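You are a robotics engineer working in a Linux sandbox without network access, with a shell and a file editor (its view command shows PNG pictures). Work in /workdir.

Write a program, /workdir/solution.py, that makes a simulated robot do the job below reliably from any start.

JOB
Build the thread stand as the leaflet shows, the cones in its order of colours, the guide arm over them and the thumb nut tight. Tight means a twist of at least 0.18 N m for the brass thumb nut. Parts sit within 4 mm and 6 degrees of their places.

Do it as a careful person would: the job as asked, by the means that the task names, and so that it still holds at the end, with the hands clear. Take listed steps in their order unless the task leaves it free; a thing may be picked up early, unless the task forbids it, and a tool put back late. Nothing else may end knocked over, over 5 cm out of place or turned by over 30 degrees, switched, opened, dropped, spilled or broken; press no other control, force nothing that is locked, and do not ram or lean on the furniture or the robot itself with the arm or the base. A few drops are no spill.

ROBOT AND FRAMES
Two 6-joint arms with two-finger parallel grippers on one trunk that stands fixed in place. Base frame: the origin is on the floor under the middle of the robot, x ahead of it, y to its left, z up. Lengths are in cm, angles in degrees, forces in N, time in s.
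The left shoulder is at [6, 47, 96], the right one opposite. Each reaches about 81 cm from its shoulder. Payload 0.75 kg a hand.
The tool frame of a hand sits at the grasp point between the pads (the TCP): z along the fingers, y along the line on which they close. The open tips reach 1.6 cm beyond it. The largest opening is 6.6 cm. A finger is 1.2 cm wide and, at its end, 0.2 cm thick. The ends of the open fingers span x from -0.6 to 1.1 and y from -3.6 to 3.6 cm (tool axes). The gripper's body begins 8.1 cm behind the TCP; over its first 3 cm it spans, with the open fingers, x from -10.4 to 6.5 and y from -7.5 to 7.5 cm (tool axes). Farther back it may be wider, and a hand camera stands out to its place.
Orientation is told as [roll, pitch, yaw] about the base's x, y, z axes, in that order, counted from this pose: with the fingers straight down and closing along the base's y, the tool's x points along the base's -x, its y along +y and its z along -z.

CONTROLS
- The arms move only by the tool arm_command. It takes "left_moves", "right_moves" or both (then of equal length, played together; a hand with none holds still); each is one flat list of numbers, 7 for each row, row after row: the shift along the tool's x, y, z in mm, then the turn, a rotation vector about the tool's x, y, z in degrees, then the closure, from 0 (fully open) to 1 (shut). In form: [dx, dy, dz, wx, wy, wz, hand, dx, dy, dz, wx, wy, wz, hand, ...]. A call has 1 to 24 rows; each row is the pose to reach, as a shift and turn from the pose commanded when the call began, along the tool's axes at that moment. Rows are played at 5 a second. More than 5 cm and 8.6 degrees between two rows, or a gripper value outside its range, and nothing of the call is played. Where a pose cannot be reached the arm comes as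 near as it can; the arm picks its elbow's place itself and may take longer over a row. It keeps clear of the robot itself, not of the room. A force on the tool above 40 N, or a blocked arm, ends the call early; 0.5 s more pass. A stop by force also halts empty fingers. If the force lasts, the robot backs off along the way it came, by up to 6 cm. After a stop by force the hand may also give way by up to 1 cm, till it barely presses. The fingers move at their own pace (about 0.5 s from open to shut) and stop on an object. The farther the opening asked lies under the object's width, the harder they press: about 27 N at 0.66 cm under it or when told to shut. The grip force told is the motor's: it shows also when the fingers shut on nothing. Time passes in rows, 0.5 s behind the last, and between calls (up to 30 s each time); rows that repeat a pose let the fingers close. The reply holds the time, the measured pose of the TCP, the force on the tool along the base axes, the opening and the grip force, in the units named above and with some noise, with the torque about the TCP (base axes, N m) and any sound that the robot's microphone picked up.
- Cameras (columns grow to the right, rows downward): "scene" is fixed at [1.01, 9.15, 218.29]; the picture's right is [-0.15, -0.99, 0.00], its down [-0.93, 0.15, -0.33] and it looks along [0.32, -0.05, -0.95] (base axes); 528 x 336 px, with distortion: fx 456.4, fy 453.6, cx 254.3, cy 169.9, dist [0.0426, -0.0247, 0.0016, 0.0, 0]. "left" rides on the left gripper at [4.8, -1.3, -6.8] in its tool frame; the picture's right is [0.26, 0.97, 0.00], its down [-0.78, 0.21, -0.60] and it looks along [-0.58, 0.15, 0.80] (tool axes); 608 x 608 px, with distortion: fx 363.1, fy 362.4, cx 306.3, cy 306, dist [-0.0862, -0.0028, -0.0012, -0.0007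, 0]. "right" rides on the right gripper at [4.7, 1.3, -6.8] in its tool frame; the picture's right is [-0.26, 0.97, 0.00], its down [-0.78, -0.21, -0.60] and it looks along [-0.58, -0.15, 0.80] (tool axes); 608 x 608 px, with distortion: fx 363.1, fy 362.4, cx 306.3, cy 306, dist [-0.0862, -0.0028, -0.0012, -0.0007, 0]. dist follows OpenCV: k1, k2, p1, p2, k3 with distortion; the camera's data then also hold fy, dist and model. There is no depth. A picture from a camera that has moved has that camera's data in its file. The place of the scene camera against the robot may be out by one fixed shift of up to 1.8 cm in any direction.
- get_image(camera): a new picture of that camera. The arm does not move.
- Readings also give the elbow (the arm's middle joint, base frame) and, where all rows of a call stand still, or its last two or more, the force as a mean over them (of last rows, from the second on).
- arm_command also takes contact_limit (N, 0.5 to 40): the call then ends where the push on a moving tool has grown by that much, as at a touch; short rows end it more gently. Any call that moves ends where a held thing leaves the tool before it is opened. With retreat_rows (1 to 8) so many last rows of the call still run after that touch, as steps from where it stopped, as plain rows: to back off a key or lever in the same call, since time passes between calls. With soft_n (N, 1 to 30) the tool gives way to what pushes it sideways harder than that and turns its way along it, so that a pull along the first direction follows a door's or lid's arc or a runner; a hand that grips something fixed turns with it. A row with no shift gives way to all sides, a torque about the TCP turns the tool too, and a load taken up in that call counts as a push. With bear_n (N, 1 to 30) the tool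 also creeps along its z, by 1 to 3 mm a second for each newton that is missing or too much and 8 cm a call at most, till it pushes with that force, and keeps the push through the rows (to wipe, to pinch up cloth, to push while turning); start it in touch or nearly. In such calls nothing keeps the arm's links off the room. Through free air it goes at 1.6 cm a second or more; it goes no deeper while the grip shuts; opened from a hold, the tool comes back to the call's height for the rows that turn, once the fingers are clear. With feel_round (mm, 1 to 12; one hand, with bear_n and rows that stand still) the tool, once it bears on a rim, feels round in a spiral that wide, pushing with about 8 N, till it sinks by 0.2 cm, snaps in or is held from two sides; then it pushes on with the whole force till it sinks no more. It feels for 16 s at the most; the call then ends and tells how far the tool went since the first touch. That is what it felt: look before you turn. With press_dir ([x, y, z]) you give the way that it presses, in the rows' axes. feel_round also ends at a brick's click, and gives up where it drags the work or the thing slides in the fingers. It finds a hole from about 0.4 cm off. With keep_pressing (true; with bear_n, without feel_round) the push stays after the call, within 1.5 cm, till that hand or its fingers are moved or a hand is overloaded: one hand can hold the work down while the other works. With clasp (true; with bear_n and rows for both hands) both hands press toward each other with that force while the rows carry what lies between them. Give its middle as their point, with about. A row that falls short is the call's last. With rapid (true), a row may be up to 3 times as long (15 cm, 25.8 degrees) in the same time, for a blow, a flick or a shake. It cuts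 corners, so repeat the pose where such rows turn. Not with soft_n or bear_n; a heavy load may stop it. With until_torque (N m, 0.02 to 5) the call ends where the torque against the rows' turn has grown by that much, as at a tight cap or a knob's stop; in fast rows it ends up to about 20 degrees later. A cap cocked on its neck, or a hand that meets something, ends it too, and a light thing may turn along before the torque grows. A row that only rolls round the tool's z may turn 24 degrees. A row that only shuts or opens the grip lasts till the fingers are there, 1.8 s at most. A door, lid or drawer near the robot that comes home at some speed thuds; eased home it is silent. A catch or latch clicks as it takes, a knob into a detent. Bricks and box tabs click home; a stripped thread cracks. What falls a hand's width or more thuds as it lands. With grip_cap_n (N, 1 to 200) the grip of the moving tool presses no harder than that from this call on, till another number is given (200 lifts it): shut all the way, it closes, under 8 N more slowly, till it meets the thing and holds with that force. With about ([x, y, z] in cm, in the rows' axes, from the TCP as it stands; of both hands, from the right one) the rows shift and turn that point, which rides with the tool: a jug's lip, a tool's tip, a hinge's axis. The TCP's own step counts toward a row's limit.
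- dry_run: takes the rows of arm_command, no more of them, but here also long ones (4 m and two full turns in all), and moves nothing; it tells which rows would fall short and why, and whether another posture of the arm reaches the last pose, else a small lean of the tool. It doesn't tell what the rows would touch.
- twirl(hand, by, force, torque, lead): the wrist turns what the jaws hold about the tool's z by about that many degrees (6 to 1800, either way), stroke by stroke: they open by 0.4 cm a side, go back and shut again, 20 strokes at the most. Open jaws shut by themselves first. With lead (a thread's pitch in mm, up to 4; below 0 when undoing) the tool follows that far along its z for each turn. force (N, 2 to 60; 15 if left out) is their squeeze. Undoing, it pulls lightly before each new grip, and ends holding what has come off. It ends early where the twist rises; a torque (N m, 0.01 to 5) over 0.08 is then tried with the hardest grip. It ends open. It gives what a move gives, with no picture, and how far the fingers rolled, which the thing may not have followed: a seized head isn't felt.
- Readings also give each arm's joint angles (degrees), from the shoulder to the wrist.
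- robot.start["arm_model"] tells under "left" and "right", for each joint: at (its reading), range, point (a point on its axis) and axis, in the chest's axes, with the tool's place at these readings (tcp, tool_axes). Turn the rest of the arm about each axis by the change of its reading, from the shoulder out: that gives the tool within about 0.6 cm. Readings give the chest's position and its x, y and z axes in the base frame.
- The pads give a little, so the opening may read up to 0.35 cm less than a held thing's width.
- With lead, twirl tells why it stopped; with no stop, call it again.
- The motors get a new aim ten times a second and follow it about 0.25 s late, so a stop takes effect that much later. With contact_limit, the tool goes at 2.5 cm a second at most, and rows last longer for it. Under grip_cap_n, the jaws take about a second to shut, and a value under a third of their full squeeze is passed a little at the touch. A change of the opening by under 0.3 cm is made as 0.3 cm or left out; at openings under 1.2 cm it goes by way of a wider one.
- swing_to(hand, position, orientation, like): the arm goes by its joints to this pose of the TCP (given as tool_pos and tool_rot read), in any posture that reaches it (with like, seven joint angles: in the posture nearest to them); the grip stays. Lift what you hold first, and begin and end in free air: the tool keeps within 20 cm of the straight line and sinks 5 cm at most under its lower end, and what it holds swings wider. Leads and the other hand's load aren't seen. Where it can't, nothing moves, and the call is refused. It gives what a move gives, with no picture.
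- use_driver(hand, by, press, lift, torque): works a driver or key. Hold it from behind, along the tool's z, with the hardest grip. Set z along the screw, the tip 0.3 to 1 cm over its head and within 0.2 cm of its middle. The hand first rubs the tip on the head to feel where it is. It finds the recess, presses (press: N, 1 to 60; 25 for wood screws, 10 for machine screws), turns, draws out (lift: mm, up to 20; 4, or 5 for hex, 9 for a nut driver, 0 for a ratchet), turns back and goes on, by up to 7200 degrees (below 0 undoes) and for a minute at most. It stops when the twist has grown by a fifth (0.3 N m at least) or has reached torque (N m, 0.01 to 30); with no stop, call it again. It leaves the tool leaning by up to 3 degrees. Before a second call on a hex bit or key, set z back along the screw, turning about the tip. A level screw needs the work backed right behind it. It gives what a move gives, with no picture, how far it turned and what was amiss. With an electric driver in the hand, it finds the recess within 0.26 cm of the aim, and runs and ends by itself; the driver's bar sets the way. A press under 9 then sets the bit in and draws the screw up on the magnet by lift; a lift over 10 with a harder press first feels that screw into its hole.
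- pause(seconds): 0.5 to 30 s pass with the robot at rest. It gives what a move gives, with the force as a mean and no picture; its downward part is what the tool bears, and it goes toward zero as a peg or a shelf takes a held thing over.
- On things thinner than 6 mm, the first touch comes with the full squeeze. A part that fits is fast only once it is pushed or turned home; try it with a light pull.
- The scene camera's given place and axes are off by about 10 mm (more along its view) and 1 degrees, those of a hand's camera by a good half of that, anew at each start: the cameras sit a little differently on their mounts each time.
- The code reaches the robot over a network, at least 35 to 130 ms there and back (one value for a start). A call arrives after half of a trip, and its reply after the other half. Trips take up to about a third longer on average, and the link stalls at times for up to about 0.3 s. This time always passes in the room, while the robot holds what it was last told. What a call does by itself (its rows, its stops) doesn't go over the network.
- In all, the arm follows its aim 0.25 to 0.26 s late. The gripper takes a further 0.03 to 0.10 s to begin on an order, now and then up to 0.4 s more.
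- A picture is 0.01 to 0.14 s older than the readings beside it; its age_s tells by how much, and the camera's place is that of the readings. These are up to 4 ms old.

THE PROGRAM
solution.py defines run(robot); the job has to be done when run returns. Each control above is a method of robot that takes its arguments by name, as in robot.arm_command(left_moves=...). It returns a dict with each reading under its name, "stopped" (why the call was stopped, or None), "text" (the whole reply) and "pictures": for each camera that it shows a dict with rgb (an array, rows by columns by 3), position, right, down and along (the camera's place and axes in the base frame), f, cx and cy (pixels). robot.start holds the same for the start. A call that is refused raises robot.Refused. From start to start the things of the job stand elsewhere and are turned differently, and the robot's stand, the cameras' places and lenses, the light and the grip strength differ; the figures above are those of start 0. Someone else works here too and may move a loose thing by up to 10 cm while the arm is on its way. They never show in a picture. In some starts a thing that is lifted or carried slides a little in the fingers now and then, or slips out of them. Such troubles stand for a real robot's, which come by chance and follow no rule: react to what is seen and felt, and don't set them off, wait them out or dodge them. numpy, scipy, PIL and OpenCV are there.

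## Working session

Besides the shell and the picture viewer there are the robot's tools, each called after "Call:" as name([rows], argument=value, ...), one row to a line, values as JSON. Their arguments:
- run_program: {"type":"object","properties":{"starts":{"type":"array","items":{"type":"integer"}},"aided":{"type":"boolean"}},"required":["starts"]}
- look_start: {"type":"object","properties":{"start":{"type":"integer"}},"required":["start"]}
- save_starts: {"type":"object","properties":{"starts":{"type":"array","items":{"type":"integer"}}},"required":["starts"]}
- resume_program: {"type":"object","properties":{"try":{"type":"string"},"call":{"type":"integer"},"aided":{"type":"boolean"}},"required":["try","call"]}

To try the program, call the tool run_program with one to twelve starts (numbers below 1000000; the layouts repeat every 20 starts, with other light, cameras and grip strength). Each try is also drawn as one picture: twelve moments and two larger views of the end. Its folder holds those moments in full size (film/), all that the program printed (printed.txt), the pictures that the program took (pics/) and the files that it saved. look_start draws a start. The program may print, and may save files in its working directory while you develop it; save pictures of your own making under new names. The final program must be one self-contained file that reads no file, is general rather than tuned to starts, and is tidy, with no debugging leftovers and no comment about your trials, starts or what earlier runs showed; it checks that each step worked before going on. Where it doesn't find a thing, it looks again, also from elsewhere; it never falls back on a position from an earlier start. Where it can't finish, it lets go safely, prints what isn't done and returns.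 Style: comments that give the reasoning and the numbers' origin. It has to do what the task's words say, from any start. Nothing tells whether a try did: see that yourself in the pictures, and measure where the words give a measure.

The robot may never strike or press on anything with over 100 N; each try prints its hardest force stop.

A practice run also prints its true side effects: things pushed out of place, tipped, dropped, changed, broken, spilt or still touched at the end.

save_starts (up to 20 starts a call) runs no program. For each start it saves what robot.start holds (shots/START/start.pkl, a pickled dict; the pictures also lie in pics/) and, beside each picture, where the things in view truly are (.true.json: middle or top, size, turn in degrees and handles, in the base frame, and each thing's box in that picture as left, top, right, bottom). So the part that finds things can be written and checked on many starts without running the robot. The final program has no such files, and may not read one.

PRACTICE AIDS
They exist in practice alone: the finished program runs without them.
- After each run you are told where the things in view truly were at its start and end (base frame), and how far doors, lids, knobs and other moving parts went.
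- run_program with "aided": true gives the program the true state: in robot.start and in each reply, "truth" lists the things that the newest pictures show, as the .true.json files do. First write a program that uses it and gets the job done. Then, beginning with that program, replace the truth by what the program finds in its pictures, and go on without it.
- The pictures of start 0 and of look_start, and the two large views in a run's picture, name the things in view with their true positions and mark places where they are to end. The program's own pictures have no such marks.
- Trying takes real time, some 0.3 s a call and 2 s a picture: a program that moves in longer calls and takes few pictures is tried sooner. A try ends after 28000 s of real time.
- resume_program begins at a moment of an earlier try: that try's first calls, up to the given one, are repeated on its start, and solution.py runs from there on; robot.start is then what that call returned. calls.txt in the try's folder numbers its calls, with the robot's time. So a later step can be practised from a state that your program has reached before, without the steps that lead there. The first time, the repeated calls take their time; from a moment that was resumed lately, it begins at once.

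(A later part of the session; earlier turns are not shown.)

```bash
cd /workdir; wc -l src/*.py; cat src/j_build.py
```

```text
   197 src/a_geometry.py
   205 src/b_shapes.py
   210 src/c_vision.py
   177 src/d_belief.py
   323 src/e_scene.py
   171 src/f_arm.py
   138 src/g_room.py
   126 src/h_plan.py
   297 src/i_job.py
   418 src/j_build.py
  2262 total
# ---------------------------------------------------------------------------------------------
# The job
# ---------------------------------------------------------------------------------------------

BOSSES, SOCKET = [(0, PITCH), (0, 0), (0, -PITCH)], [(SOCKET_X, 0)]
# The leaflet's steps in their order: each kind's places on the base, left to right, and its height there.
STEPS = {SPINDLE: (BOSSES, PLATE_TOP), DISH: (BOSSES, BOSS_TOP), SLEEVE: (BOSSES, BOSS_TOP + DISH_TOP),
         CONE: (BOSSES, BOSS_TOP + DISH_FLOOR), MAST: (SOCKET, PLATE_TOP), GUIDE: (SOCKET, PLATE_TOP + MAST_SHOULDER),
         NUT: (SOCKET, PLATE_TOP + STUD_TOP - NUT_COLLAR)}
TIGHT = 0.18  # N m, as the job says
SPARE_TRIES = 8  # for each step, beyond one for each part
AWKWARD = 7.0  # the cost of a carry above which it pays to look for one in two stages


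class Job(Hands):
    def __init__(self, robot):
        super().__init__(robot)
        self.seats, self.roomy, self.tight = {}, {}, False

    def lookouts(self):
        """Go through the lookouts, with a picture at each."""
        for arm in self.arms:
            self.park(self.other(arm))
            arm.set_opening(OPEN)
            for lookout in LOOKOUTS:
                self.travel(arm, self.posture(arm, *lookout))
                yield self.look(arm)

    def survey(self):
        scene = self.scene
        for arm in self.arms:
            arm.line(raised(arm.tool, max(33 - arm.tool[2, 3], 0.5)))
        list(self.lookouts())
        for kind in (BASE, RACK):
            if not self.find(kind):
                raise Trouble(f"the {kind.name} isn't to be seen")
        if not self.search(lambda: scene.all(LEAFLET), apply(scene.one(BASE).place, [15, 0, 10])):
            raise Trouble("the leaflet isn't to be seen")
        for kind in SOUGHT:
            self.find(kind)
        self.park(self.arms[1])
        for _ in range(4):
            if scene.leaflet_hues is None:
                self.look_at(self.arms[0], [apply(scene.one(LEAFLET).place @ LEAFLET_FACE, [0, 10.5, 5])], distances=(35,), anew=True)
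        if scene.leaflet_hues is None:
            raise Trouble("the leaflet's colours can't be read")
        self.stock_rack()

    def stock_rack(self):
        """The rack looks the same from both ends; the mast, which towers over one of them, tells them apart."""
        rack = self.scene.one(RACK)
        arm = min(self.arms, key=lambda arm: np.linalg.norm(rack.place[:3, 3] - arm.kin.shoulder))
        for _ in range(4):
            shot = self.look_at(arm, [apply(rack.place, [0, y, 11]) for y in (-7, 7)], distances=(30,), across=rack.place[:3, 1], anew=True)
            ends = [Seat(rack, pose(None, [0, way * RACK_MAST, 0]), RACK_FLOOR) for way in (1, -1)] if shot else []
            supports = [self.scene.fit(shot, end.linked, MAST.shape, None, self.scene.screens(shot), IN_A_HOLE)[0].support for end in ends]
            if shot and max(supports) > 0.45 and np.ptp(supports) > 0.12:
                break
        else:
            raise Trouble("the mast isn't to be seen in the rack")
        rack.place = rack.place @ pose(rz(180 * np.argmax(supports)))
        for kind, y in [(SPINDLE, y) for y in RACK_SPINDLES] + [(MAST, RACK_MAST)]:
            seat = Seat(rack, pose(None, [0, y, 0]), RACK_FLOOR, RACK_TOP)
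            place, link = seat.linked()
            thing = self.scene.add(kind, place, IN_A_HOLE, link)
            thing.seat = seat
            self.scene.measure(shot, thing)

    def search(self, found, near=None):
        """Look round a point, then all over the bench, until `found()` holds."""
        for arm in 2 * sorted(self.arms, key=lambda arm: np.linalg.norm(near - arm.kin.shoulder)) if near is not None else ():
            if not found():
                self.look_at(arm, [near], distances=(25, 33), dips=(40, 60), anew=True)
        lookouts = self.lookouts()
        while not found() and next(lookouts, None):
            pass
        return found()

    def find(self, kind):
        """See to it that all things of a kind are accounted for."""
        near = next((apply(stray.place, UP) for stray in self.scene.strays(kind)), None)
        return self.search(lambda: self.scene.count(kind) == SOUGHT[kind][0], near)

    def occupant(self, seat):
        return next((thing for thing in self.scene.things if thing.seat is seat), None)

    def nominal(self, kind):
        """Where the parts of a kind are to end."""
        spots, height = STEPS[kind]
        return [self.scene.one(BASE).place @ pose(None, [*spot, height]) for spot in spots]

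    def make_seats(self, kind):
        """Rods go into the base; all else goes onto a rod, which may lean a little."""
        base, (spots, height) = self.scene.one(BASE), STEPS[kind]
        if kind in RODS:
            return [Seat(base, pose(None, [*spot, 0]), height, BOSS_TOP if kind is SPINDLE else SOCKET_TOP) for spot in spots]
        if spots is BOSSES:
            return [Seat(self.occupant(seat), np.eye(4), height - PLATE_TOP, SPINDLE_TOP) for seat in self.seats[SPINDLE]]
        mast = self.occupant(self.seats[MAST][0])
        yaw = bearing((inv(mast.place) @ base.place)[:3, 0])
        entries = (STUD_TOP, TENON_TOP) if kind is GUIDE else (STUD_TOP,)
        return [Seat(mast, pose(rz(yaw - wrapped(yaw, 90))), height - PLATE_TOP, *entries)]

    def taking(self, thing, but=(), to_come=()):
        room = Room(self.scene, [thing, *self.touched_at(thing.seat), *but], to_come=to_come)
        return stances(self.arms, room, thing.kind, thing.place, thing.seat)

    def giving(self, kind, seat):
        return stances(self.arms, Room(self.scene, self.touched_at(seat)), kind, seat.place, seat)

    def bare_spots(self, thing):
        """Places on the bench where a part fits with room for the fingers, those in front of the base first."""
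        kind, room = thing.kind, Room(self.scene, [thing], to_come=[(k, place) for k in STEPS for place in self.nominal(k)])
        best = apply(self.scene.one(BASE).place, [-14, 0, 0])[:2]
        on_the_bench = cv2.morphologyEx(self.scene.bare.astype(np.uint8), cv2.MORPH_CLOSE, np.ones((3, 3))) & (GRID[..., 0] > 26)
        outline = kind.shape.points[::5] * [1, 1, 0]
        for yaw in np.arange(0, kind.symmetry or 1, 30):
            mask = footprint(kind, yaw, 1.5)
            cover = cv2.filter2D(on_the_bench.astype(np.float32), -1, mask / mask.sum(), borderType=cv2.BORDER_CONSTANT)
            cells, chosen = GRID[::3, ::3][cover[::3, ::3] > 0.97], []
            for cell in sorted(cells, key=lambda cell: np.linalg.norm(cell - best)):
                place = pose(rz(yaw), [*cell, 0])
                if (all(np.linalg.norm(cell - other) > 6 for other in chosen)
                        and room.distances(np.c_[apply(place, outline), np.zeros(len(outline))]).min() > 3):
                    chosen.append(cell)
                    yield Seat(None, place, 0.0)
                    if len(chosen) == (3 if kind.symmetry else 8):
                        break

    def best_relay(self, thing, taking, giving=None, to_come=()):
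        """The cheapest first stage of a carry that goes on to `giving`: its total cost, its spot and its stances."""
        room, options = Room(self.scene, [thing], to_come=to_come), [(np.inf, None, None, None)]
        for spot in self.bare_spots(thing) if taking and thing.kind not in RODS else ():
            there = stances(self.arms, room, thing.kind, spot.place)
            cost, first, second = best_carry(taking, there)
            options.append((cost + best_carry(there, giving or there)[0], spot, first, second))
        return min(options, key=lambda option: option[0])

    def carry(self, thing, seat, taking, giving):
        """Take a part and put it on a seat. If it won't go on, back off and come anew, watched from elsewhere."""
        arm = giving.arm
        self.post_watcher(thing, seat, giving, taking.joints[[0, -1]])
        self.take(thing, taking)
        for last in (False, False, True):
            try:
                seen = self.put(seat, giving)
                break
            except Trouble as trouble:
                if last or isinstance(trouble, Slipped) or not arm.load:
                    raise
                print(f"{trouble}; trying again")
            self.back_off(arm)
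            giving = self.stance_in_hand(arm, seat)
            self.post_watcher(thing, seat, giving, [arm.q], rz(giving.heading)[:, 0])
        if seat.parent:
            self.verify(thing, seat, seen)

    def stance_in_hand(self, arm, seat):
        """A stance over a seat for a part as it now sits between the pads."""
        thing = arm.load
        self.check_load(arm, None, 0.1, 1.5)
        tilt = math.degrees(math.atan2(-thing.place[0, 2], -thing.place[2, 2]))
        option = best_stance(arm, Room(self.scene, self.touched_at(seat)), thing.kind, arm.grip, seat.place, tilt,
                             max(hover(thing.kind, arm.grip), clearing(seat)))
        if not option:
            raise Trouble(f"the {arm.side} arm can't get the {thing.kind.name} there as it holds it")
        return option

    def verify(self, thing, seat, seen):
        """The part has to show on its seat, within the job's 4 mm and 6 degrees less the doubt of the sighting."""
        sightings = thing.sightings - seen
        if not seen:
            thing.loosen(spread([0.2, 0.2, 0.5], [2, 2, 0]))
        if not self.search(lambda: thing.sightings > sightings, seat.place[:3, 3]):
            self.lose(thing)
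            raise Trouble(f"the {thing.kind.name} isn't on its seat")
        foot, lean = self.offset(thing, seat)
        if np.linalg.norm(foot - seat.height * UP) > 0.35 or lean > 5:
            thing.seat = Seat(seat.parent, seat.frame, foot[2], *seat.entries)
            raise Trouble(f"the {thing.kind.name} doesn't sit right")
        if thing.kind in RODS:
            self.scene.bed(thing)

    def lose(self, thing):
        """A part that has fallen is somewhere on the bench, most likely under where it was."""
        place = thing.world
        thing.move_to(pose(rz(bearing(place[:3, 0])), [*place[:2, 3], 0]), None, spread([1, 1, 0.01], [0.1, 0.1, 5]))
        thing.seat, thing.misses = None, 1

    def back_off(self, arm):
        """Straight up is free wherever the hands work: rods, holes and parts all stand upright."""
        if not arm.load:
            arm.set_opening(min(arm.width + SLACK, OPEN) if arm.closure > 0.99 else OPEN * (1 - arm.closure))
        load = outline_points(arm.load) if arm.load else None
        for _ in range(6):
            goal = raised(arm.tool, 2.5)
            if self.room_for(arm).gap(arm, arm.q, arm.width, load) > 2 or not allowed(arm, arm.joints_for(goal)):
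                return
            arm.line(goal, speed=5, free=False)

    def set_down(self, arm):
        """Put what a hand holds back into the rack, or on the bare bench."""
        thing = arm.load
        for seat in [arm.source] if thing.kind in RODS else self.bare_spots(thing):
            try:
                giving = self.stance_in_hand(arm, seat)
            except Slipped:
                raise
            except Trouble:
                continue
            self.post_watcher(thing, seat, giving, [arm.q])
            return self.put(seat, giving)
        raise Trouble(f"there is no place to put the {thing.kind.name} down")

    def empty_hands(self):
        for arm in self.arms:
            try:
                arm.check_grip()
            except Slipped:
                self.lose(arm.load)
                arm.load = None
            self.back_off(arm)
        for arm in self.arms:
            if arm.load:
                self.set_down(arm)

    def suits(self, thing, seat):
        """A part that hangs on a seat has to be put right there; a cone goes where the leaflet shows its colour."""
        def hangs_on(part):
            return bool(part.seat) and part.seat.parent is seat.parent and part.seat.frame is seat.frame

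        if any(map(hangs_on, self.scene.all(thing.kind))):
            return hangs_on(thing)
        if thing.kind is CONE:
            return np.argmax(np.array(self.scene.leaflet_hues) @ thing.hue) == self.seats[CONE].index(seat)
        return True

    def advance(self, kind, seats):
        """Bring one part of a kind onto one of the open seats, or a stage nearer to it."""
        scene = self.scene
        if kind in SOUGHT:
            self.find(kind)
        parts = [thing for thing in scene.all(kind) if thing.seat not in self.seats[kind] and thing not in scene.strays(kind)]
        taking, giving = {thing: self.taking(thing) for thing in parts}, {seat: self.giving(kind, seat) for seat in seats}
        carries = {(thing, seat): best_carry(taking[thing], giving[seat]) for thing in parts for seat in seats if self.suits(thing, seat)}
        if not carries:
            raise Trouble(f"no {kind.name} is to be found for the open seats")
        # Parts are dealt out to the seats as a whole, so that no hard pair is left over for the end.
        deals = [[pair for pair in zip(order, seats) if pair in carries] for order in itertools.permutations(parts + [None] * len(seats), len(seats))]
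        deal = min(deals, key=lambda deal: sum(min(carries[pair][0], 2 * AWKWARD) - 100 for pair in deal))
        # The seat that is hardest to reach is served first, while its neighbours are low.
        thing, seat = max(deal, key=lambda pair: (carries[pair][2].cost if carries[pair][2] else -1 - (not taking[pair[0]])))
        cost, first, second = carries[thing, seat]
        if cost > AWKWARD:
            relay = self.best_relay(thing, taking[thing], giving[seat])
            if relay[0] + 1 < cost:
                return self.carry(thing, *relay[1:])
        if not first:
            return self.make_room(thing)
        self.carry(thing, seat, first, second)

    def make_room(self, thing):
        """Move a loose neighbour that keeps the fingers from a part."""
        loose = [other for other in self.scene.things if other.kind in STEPS and not other.seat and other is not thing]
        for other in sorted(loose, key=lambda other: np.linalg.norm(other.place[:3, 3] - thing.place[:3, 3]))[:2]:
            if len(self.taking(thing, [other])) > len(self.taking(thing)):
                relay = self.best_relay(other, self.taking(other))
                if relay[1]:
                    return self.carry(other, *relay[1:])
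        raise Trouble(f"neither hand can get the {thing.kind.name} to its seat")

    def clear_ahead(self, kind):
        """Move away, while they can still be reached, the later parts that the growing stand would hem in."""
        order = list(STEPS)
        for thing in self.scene.things:
            if thing.kind in order[order.index(kind) + 1:] and not thing.seat and not thing.misses and not self.roomy.get(thing):
                earlier = order[:order.index(thing.kind)]
                gone = [other for other in self.scene.things if other.kind in earlier]
                to_come = [(k, place) for k in earlier + [thing.kind] * (STEPS[thing.kind][0] is BOSSES) for place in self.nominal(k)]
                later = min((option.cost for option in self.taking(thing, gone, to_come).values()), default=np.inf)
                if later > 3:
                    taking = self.taking(thing)
                    relay = self.best_relay(thing, taking, to_come=to_come)
                    if not relay[1] or relay[2].cost + 1 > later:
                        continue
                    self.carry(thing, *relay[1:])
                self.roomy[thing] = True

    def persist(self, done, act, tries):
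        """Act until a step is done. After any trouble the hands are emptied and the bench is seen afresh."""
        upset = False
        for _ in range(tries):
            try:
                if upset:
                    self.empty_hands()
                upset = False
                if done():
                    return
                act()
            except Trouble as trouble:
                print(trouble)
                upset = True
        if upset or not done():
            raise Trouble("too many tries have failed")

    def install(self, kind):
        seats = self.seats[kind] = self.make_seats(kind)

        def act():
            self.clear_ahead(kind)
            self.advance(kind, [seat for seat in seats if not self.occupant(seat)])

        self.persist(lambda: all(map(self.occupant, seats)), act, len(seats) + SPARE_TRIES)

    def tighten(self):
        """Screw the nut down. It is too far for an upright hand, so a tilted one swings round the stud in strokes.

        The pads are the torque limit: squeezing with 27 N they slip on the nut at about 0.35 N m. The twist is
        what the joints' torque at the end of a stroke has over that of a stroke with open fingers."""
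        scene, seat = self.scene, self.seats[NUT][0]
        nut, grip, home = self.occupant(seat), Grip((0, 0, 1.2), 2.74), MAST_SHOULDER + HUB_TOP
        room = Room(scene, self.touched_at(seat))
        options = [(sweep(arm, room, grip, seat.at(home), tilt), arm, tilt) for arm in self.arms for tilt in TILTS]
        options = [(headings, arm, tilt) for headings, arm, tilt in options
                   if len(headings) > 4 and stance(arm, room, grip, nut.place, np.median(headings), tilt, hover(NUT, grip))]
        if not options:
            raise Trouble("neither hand can turn the thumb nut")
        headings, arm, tilt = max(options, key=lambda option: np.ptp(option[0]) - 1.2 * option[2])
        middle, stroke = np.median(headings), headings[::2]

        def at(heading, height=0.0):
            return raised(grip.tool(nut.place, heading, tilt), height)

        def turn_to(heading, height=0.0, **options):
            now = bearing(-arm.tool[:3, 0] + arm.tool[:3, 2])
            count = math.ceil(abs(wrapped(heading - now)) / 7 + 0.01)
            reply = arm.follow([at(now + wrapped(heading - now) * k / count, height * min(k / 3, 1)) for k in range(1, count + 1)], **options)
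            return reply[arm.side + "_torque"][2]

        def look_again():
            scene.jostle(seat.parent)
            for doubt in (0.03, 0.3):
                nut.loosen(spread([0, 0, doubt], 0))
                if self.sees(nut, arm):
                    return self.offset(nut, seat)[0][2]
            self.lose(nut)
            raise Trouble("the thumb nut has come off the stud")

        self.park(self.other(arm))
        self.travel(arm, arm.joints_for(at(middle, hover(NUT, grip))))
        arm.set_opening(grip.width + SLACK, grip_cap_n=27)
        look_again()
        arm.settle(at(middle), 0.2, PAD, speed=5)
        idle, twists = [], [0.0]
        for _ in range(3):
            turn_to(stroke[0])
            idle.append(turn_to(stroke[-1]))
        for _ in range(round(2 * (seat.height - home) / THREAD * 360 / np.ptp(stroke))):
            turn_to(stroke[0])
            gap = look_again() - home
            arm.settle(at(stroke[0]), 0.15, PAD, tries=2)
            self.close_on(arm, nut, grip)
            # A light push makes the thread take hold; near the hub the finger tips have no room for it.
            twists.append(turn_to(stroke[-1], -float(np.clip(gap - 0.35, 0.02, 0.3)), free=False) - np.median(idle))
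            arm.set_opening(grip.width + SLACK)
            nut.place = raised(nut.place, -THREAD * np.ptp(stroke) / 360 * (gap > 0))
            # A reading is good to 0.035 N m, so two in a row have to clear the limit by that much between them.
            if min(twists[-2:]) > TIGHT and np.mean(twists[-2:]) > TIGHT + 0.035:
                self.tight = gap < 0.3
                break
        turn_to(middle)
        arm.line(at(middle, hover(NUT, grip)))
        if not self.tight:
            raise Trouble("the thumb nut hasn't come down tight on the guide arm")
        seat.height = home
        print(f"the thumb nut holds a twist of {np.mean(twists[-2:]):.2f} N m")

    def build(self):
        self.persist(lambda: self.scene.all(MAST), self.survey, 3)
        for kind in STEPS:
            self.install(kind)
        self.persist(lambda: self.tight, lambda: self.tighten() if self.occupant(self.seats[NUT][0]) else self.install(NUT), 5)

    def undone(self):
        """What is missing or out of place, as last seen."""
        faults = []
        for kind, (spots, _) in STEPS.items():
            right = 0
            for seat in filter(self.occupant, self.seats.get(kind, [])):
                foot, lean = self.offset(self.occupant(seat), seat)
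                right += np.linalg.norm(foot - seat.height * UP) < 0.4 and lean < 6
            if right < len(spots):
                faults.append(f"{kind.name}: {right} of {len(spots)} in place")
        return faults + ["the thumb nut isn't tight"] * (not self.tight)

    def finish(self):
        """Empty the hands, look the stand over and take the arms out of the way."""
        def look_over():
            for arm in self.arms if self.scene.all(BASE) else ():
                self.look_at(arm, [apply(self.scene.one(BASE).place, [2, 0, z]) for z in (3, 22)], distances=(36,), dips=(25, 40))
                self.park(arm)

        for action in (self.empty_hands, self.empty_hands, look_over):
            try:
                action()
            except Trouble as trouble:
                print(trouble)


def run(robot):
    job = Job(robot)
    try:
        job.build()
    except Trouble as trouble:
        print(f"giving up: {trouble}")
    job.finish()
    faults = job.undone()
    print("not done: " + "; ".join(faults) if faults else "the thread stand is built")
```

```bash
cd /workdir; cat src/i_job.py
```

```text
# ---------------------------------------------------------------------------------------------
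# The robot's skills: looking, travelling, taking a part and putting it on its seat
# ---------------------------------------------------------------------------------------------

# Tool poses of the left arm (x, y, z, heading, tilt), mirrored for the right one. They are high enough to
# clear anything in the kit, cover the bench between them, and differ enough to show the joints' errors.
LOOKOUTS = [(33, 8, 34, -10, -8), (36, 10, 30, -12, 20), (28, 24, 32, -40, 5), (32, 27, 36, 5, -12), (48, 30, 35, 0, -5),
            (50, 24, 33, -85, -10)]
PARKING = (22, 34, 34, -25, 0)
RODS = (SPINDLE, MAST)


def loose_in_hand(thing, grip, slide, turn):
    """The doubt of a held part: it can slide between the pads and turn about their axis, but hardly else."""
    lever = carried(np.eye(6), -thing.place[:3, :3] @ grip.point)
    sideways, awry = min(slide / 3, 0.04), min(turn / 3, 0.6)
    return lever @ spread([slide, sideways, slide], [awry, turn, awry]) @ lever.T


def aim_within(thing):
    """A cone's bore is wide; the chamfers that lead the other parts are 0.1 cm."""
    return 0.25 if thing.kind is CONE else 0.08


class Hands:
    def __init__(self, robot):
        self.robot, self.belief, self.rng = robot, Belief(), np.random.default_rng(1)
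        self.arms = [Arm(self, "left"), Arm(self, "right")]
        self.scene = Scene(self.belief, self.arms)
        self.watcher = None  # the idle arm, while its camera is on the seat that the other one serves

    def call(self, control, **arguments):
        try:
            reply = getattr(self.robot, control)(**arguments)
        except self.robot.Refused as refusal:
            raise Refusal(f"{control} was refused: {refusal}")
        for arm in self.arms:
            arm.take_readings(reply)
        return reply

    def other(self, arm):
        return self.arms[arm is self.arms[0]]

    def look(self, *arms):
        """All pictures are taken before any is worked on, since the joints creep meanwhile."""
        arms = [arm for arm in arms if arm]
        pictures = [self.robot.get_image(camera=arm.side)["pictures"][arm.side] for arm in arms]
        shots = [self.scene.develop(arm, picture) for arm, picture in zip(arms, pictures)]
        for shot in shots:
            self.scene.take_in(shot)
        return shots

    def sees(self, thing, *arms):
        return any(thing in shot.seen for shot in self.look(*arms))

    def posture(self, arm, x, y, z, heading, tilt):
        side = 1 if arm.side == "left" else -1
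        return arm.joints_for(pose(grip_axes(side * heading, tilt), [x, side * y, z]))

    def room_for(self, arm, but=()):
        other = self.other(arm)
        return Room(self.scene, but, arm_balls(other, other.q, other.width))

    def travel(self, arm, q, ask_for_room=True):
        """Go to a posture by a clear way. If there is none, or the arm is stopped, the other one makes room."""
        if not allowed(arm, q):
            raise Trouble(f"the {arm.side} arm doesn't reach there")
        for last in (False, True):
            try:
                path = route(arm, q, self.room_for(arm), self.rng)
                if path is None:
                    raise Trouble(f"no clear way for the {arm.side} arm")
                for waypoint in path:
                    if np.abs(waypoint - arm.q).max() > 0.3 or not arm.synced:
                        arm.swing(waypoint)
                return
            except Trouble as trouble:
                if last or isinstance(trouble, Slipped):
                    raise
            if ask_for_room and not self.other(arm).load:
                self.park(self.other(arm), False)

    def park(self, arm, ask_for_room=True):
        self.travel(arm, self.posture(arm, *PARKING), ask_for_room)

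    def viewpoints(self, arm, targets, room, screens, across=None, distances=(19, 25, 33), dips=(12, 25, 40, 60), anew=False):
        """Postures from which the arm's camera sees the target points, the best first. Seen at a right angle
        to the level direction `across`, they show just what another camera can't tell: the depth."""
        middle, found = np.mean(targets, 0), []
        radial = bearing(middle - arm.kin.shoulder)
        for heading, dip, distance in itertools.product(radial + np.arange(-90, 91, 15), dips, distances):
            # The camera looks 36 degrees above the fingers; the targets go 10 degrees below its axis,
            # where the fingers hide nothing.
            R = grip_axes(heading, 90 - dip - 36 + 10)
            ray = rz(bearing(R @ arm.seat[:3, 2])) @ rot([0, dip * DEG, 0])[:, 0]
            eye = middle - distance * ray
            q = arm.joints_for(pose(R, eye - R @ arm.seat[:3, 3]))
            if allowed(arm, q):
                cost = distance / 15 + abs(dip - 25) / 50 + abs(heading - radial) / 200
                if across is not None:
                    cost += 1.2 / max(abs(math.sin((bearing(ray) - bearing(across)) * DEG)), 0.2)
                if anew:
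                    cost += sum(2 for before in arm.eyes[-4:] if angle(middle - before, ray) < 20)
                found.append((cost + 6 * hidden_by(screens, eye, np.array(targets)).mean(), q))
        found.sort(key=lambda option: option[0])
        return (q for _, q in found if room.gap(arm, q, OPEN) > 2)

    def take_up(self, arm, viewpoints):
        """Go to the first of the viewpoints that can be reached."""
        for q in itertools.islice(viewpoints, 5):
            try:
                self.travel(arm, q)
            except Slipped:
                raise
            except Trouble:
                continue
            arm.set_opening(OPEN)
            arm.eyes.append(apply(arm.tool, arm.seat[:3, 3]))
            return True
        return False

    def look_at(self, arm, targets, **options):
        screens = [(thing.kind.shape, thing.world, 0.2) for thing in self.scene.things
                   if np.linalg.norm(thing.world[:2, 3] - np.mean(targets, 0)[:2]) > 1.5]
        if self.take_up(arm, self.viewpoints(arm, targets, self.room_for(arm), screens, **options)):
            return self.look(arm)[0]
        return None

    def post_watcher(self, thing, seat, giving, postures, across=None):
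        """Put the idle arm where it sees the part meet its seat from the side, clear of the other's postures.
        With `across`, it goes to a new place, from where that direction shows."""
        arm, watcher = giving.arm, self.other(giving.arm)
        room = Room(self.scene, (), np.vstack([arm_balls(arm, q, 4.0) for q in [*postures, *giving.joints[[0, -1]]]]))
        tool = giving.grip.tool(seat.at(seat.entry), giving.heading, giving.tilt)
        targets = [seat.at(seat.entry + h)[:3, 3] for h in (-1.5, 0, 0.8, thing.kind.height / 4)]
        screens = [(HAND, tool, 0.5)] + [(other.kind.shape, other.world, 0.2) for other in self.scene.things
                                         if other not in (thing, seat.parent, *self.touched_at(seat))]
        anew, across = across is not None, rz(giving.heading)[:, 0] if across is None else across
        if seat.parent and self.take_up(watcher, self.viewpoints(watcher, targets, room, screens, across, anew=anew)):
            self.watcher = watcher
        else:
            self.watcher = None
            self.park(watcher)

    def touched_at(self, seat):
        """The rod that a seat is on, with all that is on it already."""
        on_a_rod = seat and seat.parent and seat.parent.kind in RODS
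        return [seat.parent] + self.scene.riders(seat.parent) if on_a_rod else []

    def close_on(self, arm, thing, grip):
        arm.set_opening(0)
        if not grip.width - 0.55 < arm.width < grip.width + 0.3:  # the pads give by up to 0.35 cm
            raise Trouble(f"the fingers shut to {arm.width:.1f} cm on the {thing.kind.name}")

    def take(self, thing, stance):
        """Come down on a part, looking again on the way in case it has been moved, grip it and lift it."""
        arm, grip, kind = stance.arm, stance.grip, thing.kind
        planned, lift = thing.place.copy(), max(clearing(thing.seat), 3.0)

        def goal(height):
            turned = wrapped(bearing(thing.place[:3, 0]) - bearing(planned[:3, 0])) if kind.symmetry else 0
            return raised(grip.tool(thing.place, stance.heading + turned, stance.tilt), height)

        def check(doubt):
            if not thing.seat:
                thing.loosen(spread([doubt, doubt, 0], [0, 0, 5 * doubt * bool(kind.symmetry)]))
            if not self.sees(thing, arm):
                thing.misses += 1
            if thing.misses or np.linalg.norm(apply(thing.place, grip.point) - apply(planned, grip.point)) > 0.8:
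                raise Trouble(f"the {kind.name} isn't where it was")

        top = max(hover(kind, grip), clearing(thing.seat) * bool(self.touched_at(thing.seat)))
        self.travel(arm, arm.joints_for(goal(top)))
        arm.set_opening(min(grip.width + SLACK, OPEN))
        check(0.15)
        arm.line(goal(hover(kind, grip) - 2.2))
        check(0.03)
        arm.settle(goal(0), 0.15, PAD, speed=5)
        check(0.03)
        if np.linalg.norm(arm.miss(goal(0), PAD)[:3]) > 0.25:
            arm.settle(goal(0), 0.2, PAD)
        self.close_on(arm, thing, grip)
        held = inv(arm.tool) @ thing.place
        held[1, 3] -= apply(held, grip.point)[1]  # the fingers centre it
        arm.load, arm.load_width, arm.grip, arm.source = thing, arm.width, grip, thing.seat
        thing.place, thing.holder, thing.seat = held, arm, None
        self.belief.renew(thing.slot, loose_in_hand(thing, grip, 0.1, 0.9 if kind in RODS else 1.5))
        arm.views = 0
        arm.line(raised(arm.tool, lift), speed=5, free=False)
        self.check_load(arm)

    def check_load(self, arm, watcher=None, slide=0.0, turn=0.0):
        """Measure how the part sits in the hand, where it may have slid and turned by about so much (cm, degrees),
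        or by more if the pictures say so. The watcher's view goes first: it is the more telling one."""
        thing, grip = arm.load, arm.grip
        arm.check_grip()
        thing.loosen(loose_in_hand(thing, grip, max(slide, 0.015), max(turn, 0.1)))
        shots = self.look(arm, watcher)[::-1]
        jumps = [loose_in_hand(thing, grip, *jump) for jump in ((0.2, 3), (0.6, 9))]
        arm.views = 1 if self.scene.has_jumped(shots, thing, jumps) or slide else arm.views + 1
        # The hand's own camera sees the part the same way each time, errors included, so that tells ever less.
        if not any([self.scene.measure(shot, thing, worth=arm.views ** -2.0 if shot.arm is arm else 1.0) for shot in shots]):
            raise Trouble(f"the {thing.kind.name} can't be made out in the {arm.side} hand")

    def blind_side(self, thing, seat):
        """The largest level doubt of a part's foot against its seat, as a vector (cm)."""
        slope = held_against(thing.frame, lambda: seat.parent.frame(seat.frame @ pose(None, UP * seat.entry)))()[1][:2]
        values, vectors = np.linalg.eigh(slope @ self.belief.cov @ slope.T)
        return np.r_[vectors[:, 1] * math.sqrt(values[1]), 0]

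    def tool_over(self, seat, stance, height, aside=(0, 0, 0)):
        """The tool's pose that puts the part in hand on the seat's axis, turned as the stance has it."""
        thing, target = stance.arm.load, seat.at(height)
        turned = target[:3, :3].T @ grip_axes(stance.heading, stance.tilt) @ thing.place[:3, :3]
        yaw = math.degrees(math.atan2(turned[1, 0] - turned[0, 1], turned[0, 0] + turned[1, 1]))
        if thing.kind.symmetry:
            yaw -= wrapped(yaw, thing.kind.symmetry)
        return pose(None, aside) @ target @ pose(rz(yaw)) @ inv(thing.place)

    def offset(self, thing, seat):
        """A part's foot in the seat's frame, and the angle between their axes."""
        relative = inv(seat.at(0)) @ thing.world
        return relative[:3, 3], angle(relative[:3, 2], UP)

    def line_up(self, seat, stance, height, aside):
        arm, foot = stance.arm, stance.arm.load.place[:3, 3]
        for _ in range(4):
            arm.settle(self.tool_over(seat, stance, height, aside), aim_within(arm.load), foot, speed=4, tries=3)
            self.check_load(arm, self.watcher)
            miss = arm.miss(self.tool_over(seat, stance, height, aside), foot)
            if np.linalg.norm(miss[:2]) < aim_within(arm.load) and np.linalg.norm(miss[3:5]) < 1.2 * DEG:
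                return

    def watch_anew(self, seat, stance):
        """Move the watcher to where it shows what the pictures so far have told least."""
        arm = stance.arm
        self.post_watcher(arm.load, seat, stance, [arm.q], self.blind_side(arm.load, seat))
        self.check_load(arm, self.watcher)

    def feel_after(self, seat, arm):
        if self.touched_at(seat):
            self.scene.jostle(seat.parent)
        self.check_load(arm, self.watcher, 0.05, 0.5)

    def enter(self, seat, stance, entry):
        """Thread the part onto its seat. The arm gives about 1 cm for 7 N, so a miss only presses lightly.
        After two misses the aim goes round the place that the cameras tell, in case they are a little out."""
        arm, thing = stance.arm, stance.arm.load
        depth, enough = min(0.9, entry - seat.height + 0.3), min(0.45, 0.6 * (entry - seat.height))
        for misses, turn in enumerate((0, 0, 0, 180, 90, 270)):
            if misses == 1 or (misses == 0 and np.linalg.norm(self.blind_side(thing, seat)) > 1.2 * aim_within(thing)):
                self.watch_anew(seat, stance)
            aside = rz(turn) @ unit(self.blind_side(thing, seat)) * 1.6 * aim_within(thing) * (misses > 1)
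            self.line_up(seat, stance, entry + 0.45, aside)
            for deeper in (0, 0.4):
                arm.line(self.tool_over(seat, stance, entry - depth - deeper, aside), speed=2, free=False)
                self.feel_after(seat, arm)
                foot = self.offset(thing, seat)[0]
                if foot[2] < entry - enough and np.linalg.norm(foot[:2]) < max(0.4, 3 * aim_within(thing)):
                    return
                if not entry - 0.5 < foot[2] < entry - 0.15:
                    break
            arm.line(raised(arm.tool, entry + 1.0 - foot[2]), speed=3, free=False)
        raise Trouble(f"the {thing.kind.name} won't go onto its seat")

    def let_go(self, arm, seat):
        """Open the fingers. The part drops by what it still lacked, and settles within its play."""
        thing, arm.load = arm.load, None
        place, link = thing.frame()
        lacking = (seat.place[2, 3] - place[2, 3]) * UP
        tilt = 2.5 if thing.kind is GUIDE else 1.0
        thing.move_to(pose(place[:3, :3], place[:3, 3] + lacking), link, spread([0.1, 0.1, 0.15], [tilt, tilt, tilt * bool(thing.kind.symmetry)]))
        thing.seat = seat if seat.parent else None
        arm.set_opening(min(arm.grip.width + SLACK, OPEN))
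        if self.touched_at(seat):
            self.scene.jostle(seat.parent)

    def put(self, seat, stance):
        arm, thing = stance.arm, stance.arm.load
        self.travel(arm, arm.joints_for(self.tool_over(seat, stance, seat.entry + 2)))
        self.check_load(arm, self.watcher, 0.04, 0.4)
        for entry in seat.entries:
            self.enter(seat, stance, entry)
        for press in (0.2, 0.7, 1.3):  # cm beyond the seat: up to 9 N for a part that binds
            arm.line(self.tool_over(seat, stance, seat.height - press), speed=4, free=False)
            self.feel_after(seat, arm)
            if self.offset(thing, seat)[0][2] < seat.height + 0.2:
                break
        else:
            raise Trouble(f"the {thing.kind.name} doesn't go home")
        if press > 0.2:
            arm.line(raised(arm.tool, 0.02), free=False)
        self.let_go(arm, seat)
        arm.line(raised(arm.tool, max(hover(thing.kind, stance.grip), clearing(seat))), speed=8)
        return self.sees(thing, arm, self.watcher)
```

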